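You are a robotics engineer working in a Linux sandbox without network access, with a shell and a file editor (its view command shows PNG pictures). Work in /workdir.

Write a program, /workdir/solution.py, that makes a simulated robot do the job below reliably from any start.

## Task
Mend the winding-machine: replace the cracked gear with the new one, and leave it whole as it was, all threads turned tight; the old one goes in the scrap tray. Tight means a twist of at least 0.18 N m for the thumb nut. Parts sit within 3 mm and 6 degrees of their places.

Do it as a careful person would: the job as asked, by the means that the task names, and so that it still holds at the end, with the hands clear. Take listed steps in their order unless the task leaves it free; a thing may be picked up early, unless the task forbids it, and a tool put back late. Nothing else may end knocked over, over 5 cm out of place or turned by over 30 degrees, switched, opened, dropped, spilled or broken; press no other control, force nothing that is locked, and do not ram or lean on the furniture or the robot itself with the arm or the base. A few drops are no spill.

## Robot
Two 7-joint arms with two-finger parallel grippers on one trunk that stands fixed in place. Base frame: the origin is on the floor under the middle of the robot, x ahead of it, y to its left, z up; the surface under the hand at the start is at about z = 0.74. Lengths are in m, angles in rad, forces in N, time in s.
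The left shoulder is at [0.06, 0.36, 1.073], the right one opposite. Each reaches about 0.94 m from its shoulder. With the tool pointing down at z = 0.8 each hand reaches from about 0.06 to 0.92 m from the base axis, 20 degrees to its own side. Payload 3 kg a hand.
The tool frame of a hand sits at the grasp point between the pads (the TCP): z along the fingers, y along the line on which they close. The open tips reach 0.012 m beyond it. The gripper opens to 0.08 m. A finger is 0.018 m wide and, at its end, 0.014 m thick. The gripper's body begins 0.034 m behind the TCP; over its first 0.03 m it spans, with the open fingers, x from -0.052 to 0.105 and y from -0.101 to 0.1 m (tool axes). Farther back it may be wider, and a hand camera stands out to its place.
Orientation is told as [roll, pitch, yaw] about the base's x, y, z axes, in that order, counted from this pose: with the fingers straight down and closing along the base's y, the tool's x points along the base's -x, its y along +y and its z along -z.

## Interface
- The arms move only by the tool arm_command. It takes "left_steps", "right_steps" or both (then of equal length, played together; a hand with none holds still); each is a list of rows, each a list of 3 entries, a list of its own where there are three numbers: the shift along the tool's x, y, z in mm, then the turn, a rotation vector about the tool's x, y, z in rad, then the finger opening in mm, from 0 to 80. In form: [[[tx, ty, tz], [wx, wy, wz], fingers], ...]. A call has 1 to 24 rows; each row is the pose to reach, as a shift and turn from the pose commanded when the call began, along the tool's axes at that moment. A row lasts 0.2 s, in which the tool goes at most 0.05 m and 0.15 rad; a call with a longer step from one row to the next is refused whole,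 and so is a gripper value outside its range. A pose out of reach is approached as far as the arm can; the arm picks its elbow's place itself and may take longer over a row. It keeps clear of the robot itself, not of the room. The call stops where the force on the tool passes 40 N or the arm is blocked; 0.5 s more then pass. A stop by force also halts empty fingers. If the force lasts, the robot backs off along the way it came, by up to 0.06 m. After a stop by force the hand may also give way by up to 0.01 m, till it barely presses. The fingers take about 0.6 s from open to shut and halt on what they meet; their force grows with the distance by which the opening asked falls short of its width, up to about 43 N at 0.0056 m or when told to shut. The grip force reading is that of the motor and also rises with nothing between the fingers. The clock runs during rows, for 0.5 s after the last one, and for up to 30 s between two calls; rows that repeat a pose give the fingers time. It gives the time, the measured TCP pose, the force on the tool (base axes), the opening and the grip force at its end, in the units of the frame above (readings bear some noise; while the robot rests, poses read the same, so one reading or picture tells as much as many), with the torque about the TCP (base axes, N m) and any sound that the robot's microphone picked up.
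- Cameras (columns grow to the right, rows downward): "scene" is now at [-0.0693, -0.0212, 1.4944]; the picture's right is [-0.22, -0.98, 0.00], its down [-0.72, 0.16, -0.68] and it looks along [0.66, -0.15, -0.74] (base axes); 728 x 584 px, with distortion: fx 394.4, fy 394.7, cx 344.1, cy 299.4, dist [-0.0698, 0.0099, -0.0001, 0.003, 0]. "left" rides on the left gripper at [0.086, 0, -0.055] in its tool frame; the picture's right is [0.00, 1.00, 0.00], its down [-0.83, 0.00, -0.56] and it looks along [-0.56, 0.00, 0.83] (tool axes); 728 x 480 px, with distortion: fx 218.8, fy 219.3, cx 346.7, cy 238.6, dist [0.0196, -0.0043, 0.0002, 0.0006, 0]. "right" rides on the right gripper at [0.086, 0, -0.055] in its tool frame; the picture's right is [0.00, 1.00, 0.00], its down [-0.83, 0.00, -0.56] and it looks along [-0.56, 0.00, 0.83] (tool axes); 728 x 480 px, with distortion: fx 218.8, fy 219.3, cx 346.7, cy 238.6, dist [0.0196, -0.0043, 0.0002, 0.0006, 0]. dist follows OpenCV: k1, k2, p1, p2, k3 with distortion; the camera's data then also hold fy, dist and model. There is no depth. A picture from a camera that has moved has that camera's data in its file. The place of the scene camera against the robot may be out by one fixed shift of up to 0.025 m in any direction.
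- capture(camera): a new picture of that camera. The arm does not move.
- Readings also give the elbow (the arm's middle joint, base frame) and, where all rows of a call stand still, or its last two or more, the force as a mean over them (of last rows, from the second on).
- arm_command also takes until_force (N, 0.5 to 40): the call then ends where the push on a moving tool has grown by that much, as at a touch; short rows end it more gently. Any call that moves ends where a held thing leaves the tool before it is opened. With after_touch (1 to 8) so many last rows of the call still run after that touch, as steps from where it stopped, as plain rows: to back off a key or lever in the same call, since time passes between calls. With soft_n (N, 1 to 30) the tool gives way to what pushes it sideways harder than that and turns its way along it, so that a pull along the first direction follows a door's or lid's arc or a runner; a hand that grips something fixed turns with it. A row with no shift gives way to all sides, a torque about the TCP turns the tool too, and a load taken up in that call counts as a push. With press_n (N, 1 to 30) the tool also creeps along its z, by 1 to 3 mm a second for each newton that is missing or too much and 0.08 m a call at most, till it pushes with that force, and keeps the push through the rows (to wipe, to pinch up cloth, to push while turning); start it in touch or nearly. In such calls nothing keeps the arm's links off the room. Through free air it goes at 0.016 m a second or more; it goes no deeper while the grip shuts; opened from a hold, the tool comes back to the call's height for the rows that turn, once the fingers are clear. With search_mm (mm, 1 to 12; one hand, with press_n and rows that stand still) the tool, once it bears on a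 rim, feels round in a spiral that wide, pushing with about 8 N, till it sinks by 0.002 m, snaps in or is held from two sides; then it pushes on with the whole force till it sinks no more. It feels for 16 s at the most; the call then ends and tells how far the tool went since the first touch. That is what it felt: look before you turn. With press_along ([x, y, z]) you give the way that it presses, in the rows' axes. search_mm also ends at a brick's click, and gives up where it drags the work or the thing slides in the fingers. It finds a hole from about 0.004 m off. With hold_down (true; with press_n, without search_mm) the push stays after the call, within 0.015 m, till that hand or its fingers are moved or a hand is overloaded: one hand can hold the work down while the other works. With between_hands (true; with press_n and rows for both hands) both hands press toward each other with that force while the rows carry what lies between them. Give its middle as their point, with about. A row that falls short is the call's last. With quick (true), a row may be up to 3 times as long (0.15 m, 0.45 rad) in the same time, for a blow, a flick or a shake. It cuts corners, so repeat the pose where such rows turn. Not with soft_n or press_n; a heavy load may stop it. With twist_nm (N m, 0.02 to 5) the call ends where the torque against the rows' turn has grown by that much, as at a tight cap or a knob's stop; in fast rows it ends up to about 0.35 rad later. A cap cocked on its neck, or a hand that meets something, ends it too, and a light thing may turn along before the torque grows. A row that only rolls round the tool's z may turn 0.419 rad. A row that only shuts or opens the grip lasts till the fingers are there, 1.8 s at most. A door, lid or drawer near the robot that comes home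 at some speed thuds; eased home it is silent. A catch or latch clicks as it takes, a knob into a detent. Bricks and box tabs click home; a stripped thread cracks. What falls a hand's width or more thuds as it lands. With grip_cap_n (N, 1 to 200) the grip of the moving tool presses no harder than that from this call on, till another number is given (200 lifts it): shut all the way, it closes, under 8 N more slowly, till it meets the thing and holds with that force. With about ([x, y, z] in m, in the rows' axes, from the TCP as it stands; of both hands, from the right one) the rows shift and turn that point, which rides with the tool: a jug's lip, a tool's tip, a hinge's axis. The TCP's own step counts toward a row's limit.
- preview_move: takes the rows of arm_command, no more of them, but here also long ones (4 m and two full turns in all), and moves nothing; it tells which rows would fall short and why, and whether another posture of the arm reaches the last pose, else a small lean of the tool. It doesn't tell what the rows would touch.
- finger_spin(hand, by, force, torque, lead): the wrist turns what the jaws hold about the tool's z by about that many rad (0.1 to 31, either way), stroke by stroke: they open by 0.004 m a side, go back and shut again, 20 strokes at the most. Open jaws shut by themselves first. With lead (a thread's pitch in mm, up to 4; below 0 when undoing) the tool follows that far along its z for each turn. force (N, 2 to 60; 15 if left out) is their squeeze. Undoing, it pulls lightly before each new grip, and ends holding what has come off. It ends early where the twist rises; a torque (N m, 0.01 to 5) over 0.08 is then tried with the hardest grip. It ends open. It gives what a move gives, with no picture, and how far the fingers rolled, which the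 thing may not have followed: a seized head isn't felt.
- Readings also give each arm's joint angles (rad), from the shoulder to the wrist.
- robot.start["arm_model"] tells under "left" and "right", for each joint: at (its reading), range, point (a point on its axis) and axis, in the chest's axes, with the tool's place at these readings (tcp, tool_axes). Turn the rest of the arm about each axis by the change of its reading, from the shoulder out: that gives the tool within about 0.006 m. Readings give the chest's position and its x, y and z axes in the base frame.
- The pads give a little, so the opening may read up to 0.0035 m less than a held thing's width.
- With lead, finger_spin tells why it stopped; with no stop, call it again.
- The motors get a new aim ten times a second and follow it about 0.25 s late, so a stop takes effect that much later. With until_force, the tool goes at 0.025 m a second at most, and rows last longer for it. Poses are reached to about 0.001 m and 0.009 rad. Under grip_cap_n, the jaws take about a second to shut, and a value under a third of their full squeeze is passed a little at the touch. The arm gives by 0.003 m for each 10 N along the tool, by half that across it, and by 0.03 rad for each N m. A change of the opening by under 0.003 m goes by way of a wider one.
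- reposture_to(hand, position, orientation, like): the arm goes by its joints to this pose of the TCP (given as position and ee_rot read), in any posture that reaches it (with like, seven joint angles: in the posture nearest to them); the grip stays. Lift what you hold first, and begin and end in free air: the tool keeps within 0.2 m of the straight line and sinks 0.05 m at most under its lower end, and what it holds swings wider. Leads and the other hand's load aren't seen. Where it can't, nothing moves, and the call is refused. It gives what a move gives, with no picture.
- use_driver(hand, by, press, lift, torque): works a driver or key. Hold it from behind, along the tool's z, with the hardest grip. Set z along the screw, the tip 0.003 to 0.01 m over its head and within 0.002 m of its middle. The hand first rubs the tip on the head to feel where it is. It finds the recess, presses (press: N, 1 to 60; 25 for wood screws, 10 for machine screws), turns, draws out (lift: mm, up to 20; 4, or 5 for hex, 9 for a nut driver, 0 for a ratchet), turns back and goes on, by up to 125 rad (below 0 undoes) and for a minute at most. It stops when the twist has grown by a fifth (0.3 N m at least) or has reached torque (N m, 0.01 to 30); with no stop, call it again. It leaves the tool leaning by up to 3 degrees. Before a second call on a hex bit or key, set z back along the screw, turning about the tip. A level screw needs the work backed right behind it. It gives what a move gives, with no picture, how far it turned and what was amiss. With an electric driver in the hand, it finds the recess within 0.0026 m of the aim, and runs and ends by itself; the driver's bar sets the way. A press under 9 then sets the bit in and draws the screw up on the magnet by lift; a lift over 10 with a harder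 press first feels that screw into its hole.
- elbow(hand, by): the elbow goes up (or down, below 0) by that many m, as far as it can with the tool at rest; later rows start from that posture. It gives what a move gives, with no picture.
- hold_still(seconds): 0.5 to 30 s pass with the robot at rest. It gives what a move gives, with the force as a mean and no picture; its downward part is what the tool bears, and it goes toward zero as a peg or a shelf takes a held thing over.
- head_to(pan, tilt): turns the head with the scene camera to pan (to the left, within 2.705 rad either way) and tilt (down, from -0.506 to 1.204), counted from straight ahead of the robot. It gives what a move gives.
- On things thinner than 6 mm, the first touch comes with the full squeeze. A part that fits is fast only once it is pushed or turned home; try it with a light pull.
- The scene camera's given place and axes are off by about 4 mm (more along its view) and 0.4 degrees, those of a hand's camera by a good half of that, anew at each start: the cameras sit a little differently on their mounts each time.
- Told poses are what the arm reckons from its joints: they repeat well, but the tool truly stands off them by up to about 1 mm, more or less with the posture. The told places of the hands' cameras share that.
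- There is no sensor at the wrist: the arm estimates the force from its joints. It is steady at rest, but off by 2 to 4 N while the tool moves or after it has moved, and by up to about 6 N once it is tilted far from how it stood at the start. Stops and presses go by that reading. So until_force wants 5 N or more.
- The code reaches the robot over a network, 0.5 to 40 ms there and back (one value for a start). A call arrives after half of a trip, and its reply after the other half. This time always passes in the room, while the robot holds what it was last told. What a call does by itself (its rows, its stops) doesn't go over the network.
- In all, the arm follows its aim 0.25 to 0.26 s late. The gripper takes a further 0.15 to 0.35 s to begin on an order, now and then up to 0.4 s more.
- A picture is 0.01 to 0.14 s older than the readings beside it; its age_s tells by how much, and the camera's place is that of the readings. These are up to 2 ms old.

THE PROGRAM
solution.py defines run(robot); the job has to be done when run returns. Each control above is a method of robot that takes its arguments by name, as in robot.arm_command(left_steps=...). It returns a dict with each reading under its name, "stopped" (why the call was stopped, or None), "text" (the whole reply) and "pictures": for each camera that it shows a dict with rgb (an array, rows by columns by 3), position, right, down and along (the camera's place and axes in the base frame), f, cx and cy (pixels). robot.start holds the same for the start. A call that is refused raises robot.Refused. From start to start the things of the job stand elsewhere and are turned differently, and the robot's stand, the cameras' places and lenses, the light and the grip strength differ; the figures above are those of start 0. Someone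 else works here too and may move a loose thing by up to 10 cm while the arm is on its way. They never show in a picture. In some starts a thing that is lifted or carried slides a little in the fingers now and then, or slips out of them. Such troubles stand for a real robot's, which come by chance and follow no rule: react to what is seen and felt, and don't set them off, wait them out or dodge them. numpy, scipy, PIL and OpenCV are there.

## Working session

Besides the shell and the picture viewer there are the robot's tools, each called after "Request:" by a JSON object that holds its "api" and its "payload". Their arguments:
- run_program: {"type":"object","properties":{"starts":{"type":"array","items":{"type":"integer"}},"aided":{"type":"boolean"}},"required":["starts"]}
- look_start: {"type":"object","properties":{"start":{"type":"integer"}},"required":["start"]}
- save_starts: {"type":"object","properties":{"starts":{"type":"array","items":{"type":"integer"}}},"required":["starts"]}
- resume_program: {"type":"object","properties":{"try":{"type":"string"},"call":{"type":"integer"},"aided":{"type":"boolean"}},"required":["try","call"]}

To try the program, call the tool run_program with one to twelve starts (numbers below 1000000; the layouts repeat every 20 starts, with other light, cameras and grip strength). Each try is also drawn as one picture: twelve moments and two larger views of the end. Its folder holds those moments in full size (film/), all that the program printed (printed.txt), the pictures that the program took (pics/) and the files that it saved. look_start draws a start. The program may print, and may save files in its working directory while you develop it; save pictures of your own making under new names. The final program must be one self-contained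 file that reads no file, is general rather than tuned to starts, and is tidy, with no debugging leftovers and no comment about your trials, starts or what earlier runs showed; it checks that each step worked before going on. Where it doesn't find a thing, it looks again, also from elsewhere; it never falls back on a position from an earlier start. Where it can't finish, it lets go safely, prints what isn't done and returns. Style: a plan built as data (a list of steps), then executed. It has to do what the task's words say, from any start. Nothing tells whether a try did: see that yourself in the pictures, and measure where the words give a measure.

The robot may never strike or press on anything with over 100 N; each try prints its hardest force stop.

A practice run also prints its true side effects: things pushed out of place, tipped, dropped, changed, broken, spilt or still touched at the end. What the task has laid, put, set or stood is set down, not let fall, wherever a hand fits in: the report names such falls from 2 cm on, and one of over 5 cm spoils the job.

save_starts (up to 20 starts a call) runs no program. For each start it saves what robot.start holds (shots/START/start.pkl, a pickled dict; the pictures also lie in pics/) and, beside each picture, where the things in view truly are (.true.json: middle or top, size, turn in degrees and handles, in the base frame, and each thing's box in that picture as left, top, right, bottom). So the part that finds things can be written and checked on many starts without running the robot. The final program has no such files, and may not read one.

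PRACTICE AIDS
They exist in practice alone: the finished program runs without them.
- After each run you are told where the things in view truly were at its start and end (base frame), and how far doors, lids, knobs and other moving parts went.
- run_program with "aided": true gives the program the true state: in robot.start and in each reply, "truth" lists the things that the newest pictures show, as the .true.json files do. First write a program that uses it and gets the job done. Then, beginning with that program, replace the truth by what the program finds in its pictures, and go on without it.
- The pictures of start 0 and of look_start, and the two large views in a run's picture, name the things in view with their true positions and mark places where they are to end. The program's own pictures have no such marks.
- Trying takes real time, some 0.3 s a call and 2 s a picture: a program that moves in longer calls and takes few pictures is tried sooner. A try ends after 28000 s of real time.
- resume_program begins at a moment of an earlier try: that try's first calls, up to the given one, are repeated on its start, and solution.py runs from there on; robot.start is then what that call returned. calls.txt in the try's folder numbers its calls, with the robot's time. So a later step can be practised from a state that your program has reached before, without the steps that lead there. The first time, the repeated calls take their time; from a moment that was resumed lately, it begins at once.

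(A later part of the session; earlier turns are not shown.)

Request:
{"api": "run_program", "payload": {"starts": [0,2,4,5,7,8,10,13,16,19,6,9], "aided": true}}

```text
start 0: the program ran to its end; ended at 820 s after 541 calls; force stops 0; side effects: none; picture: runs/012_start0/film.png
truly, at the start (base frame, m): pinion middle [0.585, -0.193, 0.786], turned -75.0 degrees; gear middle [0.586, -0.483, 0.768], turned 34.0 degrees; gear bridge middle [0.585, -0.15, 0.787], turned -90.0 degrees; crank middle [0.571, -0.112, 0.813], turned 150.0 degrees; winding cone middle [0.585, -0.193, 0.834], turned -75.0 degrees; axle cap middle [0.585, -0.12, 0.811], turned -90.0 degrees; thumb nut middle [0.585, -0.05, 0.799], turned -90.0 degrees; thumb nut middle [0.585, -0.25, 0.799], turned -90.0 degrees; cracked gear middle [0.588, -0.12, 0.786], turned -90.0 degrees; scrap tray top [0.61, 0.185, 0.755], turned -90.0 degrees; winder base middle [0.585, -0.15, 0.782], turned -90.0 degrees; scrap tray middle [0.61, 0.185, 0.761], turned -90.0 degrees; project board middle [0.545, -0.15, 0.745], turned -90.0 degrees; winder leaflet middle [0.842, -0.149, 0.873], turned -87.0 degrees
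truly, at the end (base frame, m): pinion middle [0.583, -0.194, 0.786], turned -78.0 degrees; gear middle [0.584, -0.122, 0.786], turned 30.0 degrees; gear bridge middle [0.584, -0.151, 0.787], turned -91.0 degrees; crank middle [0.571, -0.114, 0.813], turned 150.0 degrees; winding cone middle [0.583, -0.195, 0.834], turned -78.0 degrees; axle cap middle [0.584, -0.121, 0.811], turned -91.0 degrees; thumb nut middle [0.585, -0.051, 0.799], turned -161.0 degrees; thumb nut middle [0.583, -0.251, 0.799], turned -128.0 degrees; cracked gear middle [0.609, 0.19, 0.772], turned -90.0 degrees; scrap tray top [0.61, 0.185, 0.755], turned -90.0 degrees; project board middle [0.545, -0.15, 0.745], turned -90.0 degrees; scrap tray middle [0.61, 0.185, 0.761], turned -90.0 degrees; winder base middle [0.584, -0.151, 0.782], turned -90.0 degrees
The winder is mended.

start 2: the program ran to its end; ended at 707 s after 482 calls; force stops 0; side effects: none; picture: runs/012_start2/film.png
truly, at the start (base frame, m): pinion middle [0.585, -0.193, 0.786], turned -75.0 degrees; gear middle [0.557, -0.431, 0.768], turned -152.0 degrees; gear bridge middle [0.585, -0.15, 0.787], turned -90.0 degrees; crank middle [0.571, -0.112, 0.813], turned 150.0 degrees; winding cone middle [0.585, -0.193, 0.834], turned -75.0 degrees; axle cap middle [0.585, -0.12, 0.811], turned -90.0 degrees; thumb nut middle [0.585, -0.05, 0.799], turned -90.0 degrees; thumb nut middle [0.585, -0.25, 0.799], turned -90.0 degrees; cracked gear middle [0.588, -0.12, 0.786], turned -90.0 degrees; scrap tray top [0.61, 0.185, 0.755], turned -90.0 degrees; scrap tray middle [0.61, 0.185, 0.761], turned -90.0 degrees; winder base middle [0.585, -0.15, 0.782], turned -90.0 degrees; project board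 middle [0.545, -0.15, 0.745], turned -90.0 degrees; winder leaflet middle [0.865, -0.087, 0.873], turned -101.0 degrees
truly, at the end (base frame, m): pinion middle [0.584, -0.194, 0.786], turned -75.0 degrees; gear middle [0.585, -0.121, 0.786], turned -150.0 degrees; gear bridge middle [0.585, -0.152, 0.787], turned -90.0 degrees; crank middle [0.571, -0.113, 0.813], turned 150.0 degrees; winding cone middle [0.584, -0.193, 0.834], turned -75.0 degrees; axle cap middle [0.585, -0.121, 0.811], turned -90.0 degrees; thumb nut middle [0.585, -0.051, 0.799], turned -139.0 degrees; thumb nut middle [0.585, -0.251, 0.799], turned -130.0 degrees; cracked gear middle [0.613, 0.185, 0.772], turned -90.0 degrees; scrap tray top [0.61, 0.185, 0.755], turned -90.0 degrees; scrap tray middle [0.61, 0.185, 0.761], turned -90.0 degrees; project board middle [0.545, -0.15, 0.745], turned -90.0 degrees; winder base middle [0.585, -0.151, 0.782], turned -90.0 degrees
The winder is mended.

start 4: the program ran to its end; ended at 816 s after 543 calls; force stops 0; side effects: none; picture: runs/012_start4/film.png
truly, at the start (base frame, m): pinion middle [0.485, -0.193, 0.786], turned -75.0 degrees; gear middle [0.441, -0.372, 0.768], turned -19.0 degrees; gear bridge middle [0.485, -0.15, 0.787], turned -90.0 degrees; crank middle [0.471, -0.112, 0.813], turned 150.0 degrees; winding cone middle [0.485, -0.193, 0.834], turned -75.0 degrees; axle cap middle [0.485, -0.12, 0.811], turned -90.0 degrees; thumb nut middle [0.485, -0.05, 0.799], turned -90.0 degrees; thumb nut middle [0.485, -0.25, 0.799], turned -90.0 degrees; cracked gear middle [0.488, -0.12, 0.786], turned -90.0 degrees; scrap tray top [0.51, 0.185, 0.755], turned -90.0 degrees; scrap tray middle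 [0.51, 0.185, 0.761], turned -90.0 degrees; winder base middle [0.485, -0.15, 0.782], turned -90.0 degrees; project board middle [0.445, -0.15, 0.745], turned -90.0 degrees; winder leaflet middle [0.779, -0.142, 0.873], turned -86.0 degrees
truly, at the end (base frame, m): pinion middle [0.484, -0.192, 0.786], turned -75.0 degrees; gear middle [0.484, -0.12, 0.786], turned -30.0 degrees; gear bridge middle [0.484, -0.15, 0.787], turned -90.0 degrees; crank middle [0.47, -0.112, 0.813], turned 150.0 degrees; winding cone middle [0.484, -0.192, 0.834], turned -75.0 degrees; axle cap middle [0.484, -0.12, 0.811], turned -89.0 degrees; thumb nut middle [0.484, -0.05, 0.799], turned -154.0 degrees; thumb nut middle [0.485, -0.25, 0.799], turned -125.0 degrees; cracked gear middle [0.508, 0.19, 0.772], turned -90.0 degrees; scrap tray top [0.51, 0.185, 0.755], turned -90.0 degrees; scrap tray middle [0.51, 0.185, 0.761], turned -90.0 degrees; winder base middle [0.485, -0.15, 0.782], turned -90.0 degrees; project board middle [0.445, -0.15, 0.745], turned -90.0 degrees
inspect new gear: the bridge is not seen in its place
The winder is mended.

start 5: the program ran to its end; ended at 677 s after 475 calls; force stops 0; side effects: none; picture: runs/012_start5/film.png
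truly, at the start (base frame, m): pinion middle [0.535, -0.243, 0.786], turned -75.0 degrees; gear middle [0.589, -0.434, 0.768], turned -61.0 degrees; gear bridge middle [0.535, -0.2, 0.787], turned -90.0 degrees; crank middle [0.521, -0.162, 0.813], turned 150.0 degrees; winding cone middle [0.535, -0.243, 0.834], turned -75.0 degrees; axle cap middle [0.535, -0.17, 0.811], turned -90.0 degrees; thumb nut middle [0.535, -0.1, 0.799], turned -90.0 degrees; thumb nut middle [0.535, -0.3, 0.799], turned -90.0 degrees; cracked gear middle [0.538, -0.17, 0.786], turned -90.0 degrees; scrap tray top [0.56, 0.135, 0.755], turned -90.0 degrees; scrap tray middle [0.56, 0.135, 0.761], turned -90.0 degrees; winder base middle [0.535, -0.2, 0.782], turned -90.0 degrees; project board middle [0.495, -0.2, 0.745], turned -90.0 degrees; winder leaflet middle [0.819, -0.22, 0.873], turned -81.0 degrees
truly, at the end (base frame, m): pinion middle [0.534, -0.244, 0.786], turned -75.0 degrees; gear middle [0.534, -0.171, 0.786], turned -90.0 degrees; gear bridge middle [0.534, -0.201, 0.787], turned -90.0 degrees; crank middle [0.52, -0.163, 0.813], turned 150.0 degrees; winding cone middle [0.533, -0.243, 0.834], turned -75.0 degrees; axle cap middle [0.534, -0.171, 0.811], turned -90.0 degrees; thumb nut middle [0.534, -0.101, 0.799], turned -161.0 degrees; thumb nut middle [0.534, -0.301, 0.799], turned -125.0 degrees; cracked gear middle [0.564, 0.136, 0.772], turned -90.0 degrees; scrap tray top [0.56, 0.135, 0.755], turned -90.0 degrees; winder base middle [0.534, -0.201, 0.782], turned -90.0 degrees; project board middle [0.495, -0.2, 0.745], turned -90.0 degrees; scrap tray middle [0.56, 0.135, 0.761], turned -90.0 degrees
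The winder is mended.

start 7: the program ran to its end; ended at 756 s after 513 calls; force stops 0; side effects: none; picture: runs/012_start7/film.png
truly, at the start (base frame, m): pinion middle [0.685, -0.193, 0.786], turned -75.0 degrees; gear middle [0.771, -0.483, 0.768], turned -104.0 degrees; gear bridge middle [0.685, -0.15, 0.787], turned -90.0 degrees; crank middle [0.671, -0.112, 0.813], turned 150.0 degrees; winding cone middle [0.685, -0.193, 0.834], turned -75.0 degrees; axle cap middle [0.685, -0.12, 0.811], turned -90.0 degrees; thumb nut middle [0.685, -0.05, 0.799], turned -90.0 degrees; thumb nut middle [0.685, -0.25, 0.799], turned -90.0 degrees; cracked gear middle [0.688, -0.12, 0.786], turned -90.0 degrees; scrap tray top [0.71, 0.185, 0.755], turned -90.0 degrees; scrap tray middle [0.71, 0.185, 0.761], turned -90.0 degrees; project board middle [0.645, -0.15, 0.745], turned -90.0 degrees; winder base middle [0.685, -0.15, 0.782], turned -90.0 degrees
truly, at the end (base frame, m): pinion middle [0.684, -0.193, 0.786], turned -78.0 degrees; gear middle [0.685, -0.12, 0.786], turned -91.0 degrees; gear bridge middle [0.685, -0.151, 0.787], turned -90.0 degrees; crank middle [0.671, -0.112, 0.813], turned 149.0 degrees; winding cone middle [0.684, -0.193, 0.834], turned -78.0 degrees; axle cap middle [0.685, -0.12, 0.811], turned -90.0 degrees; thumb nut middle [0.685, -0.05, 0.799], turned -149.0 degrees; thumb nut middle [0.684, -0.25, 0.799], turned -132.0 degrees; cracked gear middle [0.715, 0.185, 0.772], turned -90.0 degrees; scrap tray top [0.71, 0.185, 0.755], turned -90.0 degrees
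The winder is mended.

start 8: the program ran to its end; ended at 711 s after 488 calls; force stops 0; side effects: none; picture: runs/012_start8/film.png
truly, at the start (base frame, m): pinion middle [0.635, -0.243, 0.786], turned -75.0 degrees; gear middle [0.688, -0.467, 0.768], turned -79.0 degrees; gear bridge middle [0.635, -0.2, 0.787], turned -90.0 degrees; crank middle [0.621, -0.162, 0.813], turned 150.0 degrees; winding cone middle [0.635, -0.243, 0.834], turned -75.0 degrees; axle cap middle [0.635, -0.17, 0.811], turned -90.0 degrees; thumb nut middle [0.635, -0.1, 0.799], turned -90.0 degrees; thumb nut middle [0.635, -0.3, 0.799], turned -90.0 degrees; cracked gear middle [0.638, -0.17, 0.786], turned -90.0 degrees; scrap tray top [0.66, 0.135, 0.755], turned -90.0 degrees; scrap tray middle [0.66, 0.135, 0.761], turned -90.0 degrees; project board middle [0.595, -0.2, 0.745], turned -90.0 degrees; winder base middle [0.635, -0.2, 0.782], turned -90.0 degrees
truly, at the end (base frame, m): pinion middle [0.634, -0.244, 0.786], turned -75.0 degrees; gear middle [0.634, -0.171, 0.786], turned -88.0 degrees; gear bridge middle [0.634, -0.201, 0.787], turned -90.0 degrees; crank middle [0.62, -0.164, 0.813], turned 152.0 degrees; winding cone middle [0.634, -0.244, 0.834], turned -75.0 degrees; axle cap middle [0.634, -0.171, 0.811], turned -90.0 degrees; thumb nut middle [0.634, -0.101, 0.799], turned -142.0 degrees; thumb nut middle [0.634, -0.301, 0.799], turned -133.0 degrees; cracked gear middle [0.659, 0.14, 0.772], turned -90.0 degrees; scrap tray top [0.66, 0.135, 0.755], turned -90.0 degrees; project board middle [0.595, -0.2, 0.745], turned -90.0 degrees; winder base middle [0.634, -0.201, 0.782], turned -90.0 degrees
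The winder is mended.

start 10: the program ran to its end; ended at 731 s after 490 calls; force stops 0; side effects: none; picture: runs/012_start10/film.png
truly, at the start (base frame, m): pinion middle [0.485, -0.143, 0.786], turned -75.0 degrees; gear middle [0.472, -0.368, 0.768], turned -81.0 degrees; gear bridge middle [0.485, -0.1, 0.787], turned -90.0 degrees; crank middle [0.471, -0.062, 0.813], turned 150.0 degrees; winding cone middle [0.485, -0.143, 0.834], turned -75.0 degrees; axle cap middle [0.485, -0.07, 0.811], turned -90.0 degrees; thumb nut middle [0.485, 0.0, 0.799], turned -90.0 degrees; thumb nut middle [0.485, -0.2, 0.799], turned -90.0 degrees; cracked gear middle [0.488, -0.07, 0.786], turned -90.0 degrees; scrap tray top [0.51, 0.235, 0.755], turned -90.0 degrees; scrap tray middle [0.51, 0.235, 0.761], turned -90.0 degrees; winder leaflet middle [0.767, -0.176, 0.873], turned -94.0 degrees; winder base middle [0.485, -0.1, 0.782], turned -90.0 degrees; project board middle [0.445, -0.1, 0.745], turned -90.0 degrees
truly, at the end (base frame, m): pinion middle [0.484, -0.142, 0.786], turned -75.0 degrees; gear middle [0.484, -0.069, 0.786], turned -90.0 degrees; gear bridge middle [0.484, -0.099, 0.787], turned -90.0 degrees; crank middle [0.47, -0.062, 0.813], turned 150.0 degrees; winding cone middle [0.483, -0.142, 0.834], turned -75.0 degrees; axle cap middle [0.484, -0.07, 0.811], turned -90.0 degrees; thumb nut middle [0.484, 0.0, 0.799], turned -177.0 degrees; thumb nut middle [0.484, -0.2, 0.799], turned -65.0 degrees; cracked gear middle [0.514, 0.235, 0.772], turned -90.0 degrees; scrap tray top [0.51, 0.235, 0.755], turned -90.0 degrees; scrap tray middle [0.51, 0.235, 0.761], turned -90.0 degrees; yellow t-shirt middle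 [0.623, -0.671, 0.772], its own corners (two of the hem, then the upper outer ends) [[0.544, -0.676, 0.741], [0.616, -0.667, 0.741], [0.672, -0.769, 0.741], [0.568, -0.594, 0.741]], the middle of its top edge [0.707, -0.693, 0.745], 20% lying open; winder base middle [0.484, -0.1, 0.782], turned -90.0 degrees; project board middle [0.445, -0.1, 0.745], turned -90.0 degrees
The winder is mended.

start 13: the program ran to its end; ended at 721 s after 503 calls; force stops 0; side effects: none; picture: runs/012_start13/film.png
truly, at the start (base frame, m): pinion middle [0.685, -0.093, 0.786], turned -75.0 degrees; gear middle [0.682, -0.276, 0.768], turned -152.0 degrees; gear bridge middle [0.685, -0.05, 0.787], turned -90.0 degrees; crank middle [0.671, -0.012, 0.813], turned 150.0 degrees; winding cone middle [0.685, -0.093, 0.834], turned -75.0 degrees; axle cap middle [0.685, -0.02, 0.811], turned -90.0 degrees; thumb nut middle [0.685, 0.05, 0.799], turned -90.0 degrees; thumb nut middle [0.685, -0.15, 0.799], turned -90.0 degrees; cracked gear middle [0.688, -0.02, 0.786], turned -90.0 degrees; scrap tray top [0.71, 0.285, 0.755], turned -90.0 degrees; scrap tray middle [0.71, 0.285, 0.761], turned -90.0 degrees; winder base middle [0.685, -0.05, 0.782], turned -90.0 degrees; project board middle [0.645, -0.05, 0.745], turned -90.0 degrees
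truly, at the end (base frame, m): pinion middle [0.685, -0.093, 0.786], turned -77.0 degrees; gear middle [0.685, -0.02, 0.786], turned -149.0 degrees; gear bridge middle [0.685, -0.051, 0.787], turned -90.0 degrees; crank middle [0.671, -0.013, 0.813], turned 151.0 degrees; winding cone middle [0.685, -0.093, 0.834], turned -77.0 degrees; axle cap middle [0.685, -0.021, 0.811], turned -113.0 degrees; thumb nut middle [0.685, 0.049, 0.799], turned -144.0 degrees; thumb nut middle [0.686, -0.151, 0.799], turned -129.0 degrees; cracked gear middle [0.714, 0.284, 0.772], turned -90.0 degrees; scrap tray top [0.71, 0.285, 0.755], turned -90.0 degrees; scrap tray middle [0.71, 0.285, 0.761], turned -90.0 degrees
The winder is mended.

start 16: the program ran to its end; ended at 704 s after 480 calls; force stops 0; side effects: none; picture: runs/012_start16/film.png
truly, at the start (base frame, m): pinion middle [0.585, -0.293, 0.786], turned -75.0 degrees; gear middle [0.541, -0.554, 0.768], turned -155.0 degrees; gear bridge middle [0.585, -0.25, 0.787], turned -90.0 degrees; crank middle [0.571, -0.212, 0.813], turned 150.0 degrees; winding cone middle [0.585, -0.293, 0.834], turned -75.0 degrees; axle cap middle [0.585, -0.22, 0.811], turned -90.0 degrees; thumb nut middle [0.585, -0.15, 0.799], turned -90.0 degrees; thumb nut middle [0.585, -0.35, 0.799], turned -90.0 degrees; cracked gear middle [0.588, -0.22, 0.786], turned -90.0 degrees; scrap tray top [0.61, 0.085, 0.755], turned -90.0 degrees; scrap tray middle [0.61, 0.085, 0.761], turned -90.0 degrees; winder leaflet middle [0.826, -0.187, 0.873], turned -91.0 degrees; project board middle [0.545, -0.25, 0.745], turned -90.0 degrees; winder base middle [0.585, -0.25, 0.782], turned -90.0 degrees
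truly, at the end (base frame, m): pinion middle [0.584, -0.293, 0.786], turned -75.0 degrees; gear middle [0.584, -0.22, 0.786], turned -150.0 degrees; gear bridge middle [0.585, -0.25, 0.787], turned -90.0 degrees; crank middle [0.57, -0.213, 0.813], turned 150.0 degrees; winding cone middle [0.584, -0.293, 0.834], turned -75.0 degrees; axle cap middle [0.584, -0.221, 0.811], turned -90.0 degrees; thumb nut middle [0.584, -0.151, 0.799], turned -140.0 degrees; thumb nut middle [0.585, -0.351, 0.799], turned -113.0 degrees; cracked gear middle [0.615, 0.085, 0.772], turned -90.0 degrees; scrap tray top [0.61, 0.085, 0.755], turned -90.0 degrees; project board middle [0.545, -0.25, 0.745], turned -90.0 degrees; winder base middle [0.584, -0.251, 0.782], turned -90.0 degrees
The winder is mended.

start 19: the program ran to its end; ended at 1267 s after 749 calls; force stops 0; side effects: none; picture: runs/012_start19/film.png
truly, at the start (base frame, m): pinion middle [0.635, -0.193, 0.786], turned -75.0 degrees; gear middle [0.596, -0.387, 0.768], turned -112.0 degrees; gear bridge middle [0.635, -0.15, 0.787], turned -90.0 degrees; crank middle [0.621, -0.112, 0.813], turned 150.0 degrees; winding cone middle [0.635, -0.193, 0.834], turned -75.0 degrees; axle cap middle [0.635, -0.12, 0.811], turned -90.0 degrees; thumb nut middle [0.635, -0.05, 0.799], turned -90.0 degrees; thumb nut middle [0.635, -0.25, 0.799], turned -90.0 degrees; cracked gear middle [0.638, -0.12, 0.786], turned -90.0 degrees; scrap tray top [0.66, 0.185, 0.755], turned -90.0 degrees; scrap tray middle [0.66, 0.185, 0.761], turned -90.0 degrees; winder base middle [0.635, -0.15, 0.782], turned -90.0 degrees; project board middle [0.595, -0.15, 0.745], turned -90.0 degrees
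truly, at the end (base frame, m): pinion middle [0.634, -0.194, 0.786], turned -41.0 degrees; gear middle [0.633, -0.121, 0.786], turned -99.0 degrees; gear bridge middle [0.633, -0.152, 0.787], turned -90.0 degrees; crank middle [0.62, -0.112, 0.813], turned 142.0 degrees; winding cone middle [0.634, -0.194, 0.834], turned -98.0 degrees; axle cap middle [0.633, -0.121, 0.811], turned -90.0 degrees; thumb nut middle [0.633, -0.051, 0.799], turned -161.0 degrees; thumb nut middle [0.633, -0.251, 0.799], turned -116.0 degrees; cracked gear middle [0.664, 0.185, 0.772], turned -90.0 degrees; scrap tray top [0.66, 0.185, 0.755], turned -90.0 degrees
fit bridge: the bridge has slid in the fingers
fit cone: the cone has slid in the fingers
fit cone: the cone does not go onto its seat
fit cone: the cone has slid in the fingers
fit cone: the cone has slid in the fingers
inspect new gear: the crank is turned from how it stood
inspect new gear: the crank is turned from how it stood
inspect new gear: the crank is turned from how it stood
inspect new gear: the crank is turned from how it stood
inspect new gear: the crank is turned from how it stood
inspect new gear: the crank is turned from how it stood
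Not done: inspect new gear, withdraw

start 6: the program ran to its end; ended at 881 s after 586 calls; force stops 0; side effects: none; picture: runs/012_start6/film.png
truly, at the start (base frame, m): pinion middle [0.635, -0.093, 0.786], turned -75.0 degrees; gear middle [0.692, -0.332, 0.768], turned 139.0 degrees; gear bridge middle [0.635, -0.05, 0.787], turned -90.0 degrees; crank middle [0.621, -0.012, 0.813], turned 150.0 degrees; winding cone middle [0.635, -0.093, 0.834], turned -75.0 degrees; axle cap middle [0.635, -0.02, 0.811], turned -90.0 degrees; thumb nut middle [0.635, 0.05, 0.799], turned -90.0 degrees; thumb nut middle [0.635, -0.15, 0.799], turned -90.0 degrees; cracked gear middle [0.638, -0.02, 0.786], turned -90.0 degrees; scrap tray top [0.66, 0.285, 0.755], turned -90.0 degrees; scrap tray middle [0.66, 0.285, 0.761], turned -90.0 degrees; winder base middle [0.635, -0.05, 0.782], turned -90.0 degrees; project board middle [0.595, -0.05, 0.745], turned -90.0 degrees; winder leaflet middle [0.886, 0.005, 0.873], turned -90.0 degrees; yellow t-shirt middle [0.773, -0.621, 0.772], its own corners (two of the hem, then the upper outer ends) [[0.694, -0.626, 0.741], [0.766, -0.617, 0.741], [0.822, -0.719, 0.741], [0.718, -0.544, 0.741]], the middle of its top edge [0.857, -0.643, 0.745], 20% lying open
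truly, at the end (base frame, m): pinion middle [0.631, -0.094, 0.786], turned -76.0 degrees; gear middle [0.63, -0.021, 0.786], turned 151.0 degrees; gear bridge middle [0.63, -0.052, 0.787], turned -89.0 degrees; crank middle [0.616, -0.014, 0.813], turned 151.0 degrees; winding cone middle [0.631, -0.094, 0.834], turned -75.0 degrees; axle cap middle [0.63, -0.021, 0.811], turned -89.0 degrees; thumb nut middle [0.63, 0.049, 0.799], turned -142.0 degrees; thumb nut middle [0.632, -0.151, 0.799], turned -169.0 degrees; cracked gear middle [0.658, 0.29, 0.772], turned -90.0 degrees; scrap tray top [0.66, 0.285, 0.755], turned -90.0 degrees; scrap tray middle [0.66, 0.285, 0.761], turned -90.0 degrees
fit new gear: the new gear has slid in the fingers
fit new gear: the new gear does not go onto its seat
The winder is mended.

start 9: the program ran to its end; ended at 733 s after 497 calls; force stops 0; side effects: none; picture: runs/012_start9/film.png
truly, at the start (base frame, m): pinion middle [0.585, -0.093, 0.786], turned -75.0 degrees; gear middle [0.574, -0.324, 0.768], turned -45.0 degrees; gear bridge middle [0.585, -0.05, 0.787], turned -90.0 degrees; crank middle [0.571, -0.012, 0.813], turned 150.0 degrees; winding cone middle [0.585, -0.093, 0.834], turned -75.0 degrees; axle cap middle [0.585, -0.02, 0.811], turned -90.0 degrees; thumb nut middle [0.585, 0.05, 0.799], turned -90.0 degrees; thumb nut middle [0.585, -0.15, 0.799], turned -90.0 degrees; cracked gear middle [0.588, -0.02, 0.786], turned -90.0 degrees; scrap tray top [0.61, 0.285, 0.755], turned -90.0 degrees; scrap tray middle [0.61, 0.285, 0.761], turned -90.0 degrees; winder base middle [0.585, -0.05, 0.782], turned -90.0 degrees; project board middle [0.545, -0.05, 0.745], turned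 -90.0 degrees; winder leaflet middle [0.88, -0.072, 0.873], turned -89.0 degrees
truly, at the end (base frame, m): pinion middle [0.584, -0.093, 0.786], turned -75.0 degrees; gear middle [0.584, -0.02, 0.786], turned -30.0 degrees; gear bridge middle [0.585, -0.05, 0.787], turned -90.0 degrees; crank middle [0.57, -0.012, 0.813], turned 149.0 degrees; winding cone middle [0.584, -0.093, 0.834], turned -75.0 degrees; axle cap middle [0.584, -0.02, 0.811], turned -90.0 degrees; thumb nut middle [0.584, 0.05, 0.799], turned -156.0 degrees; thumb nut middle [0.584, -0.15, 0.799], turned -155.0 degrees; cracked gear middle [0.613, 0.286, 0.772], turned -90.0 degrees; scrap tray top [0.61, 0.285, 0.755], turned -90.0 degrees; scrap tray middle [0.61, 0.285, 0.761], turned -90.0 degrees
The winder is mended.
```

```bash
cd /workdir && ls && ls runs | tail -20 && wc -l src/*.py
```

```text
build.sh
dev
pics
runs
shots
solution.py
src
start0
v
009_start5
009_start7
009_start8
010_start1
010_start3
010_start8
011_start1
011_start3
012_start0
012_start10
012_start13
012_start16
012_start19
012_start2
012_start4
012_start5
012_start6
012_start7
012_start8
012_start9
   96 src/a_head.py
  147 src/b_parts.py
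  260 src/c_vision.py
  175 src/d_hand.py
  245 src/e_bench.py
  242 src/f_job.py
 1165 total
```

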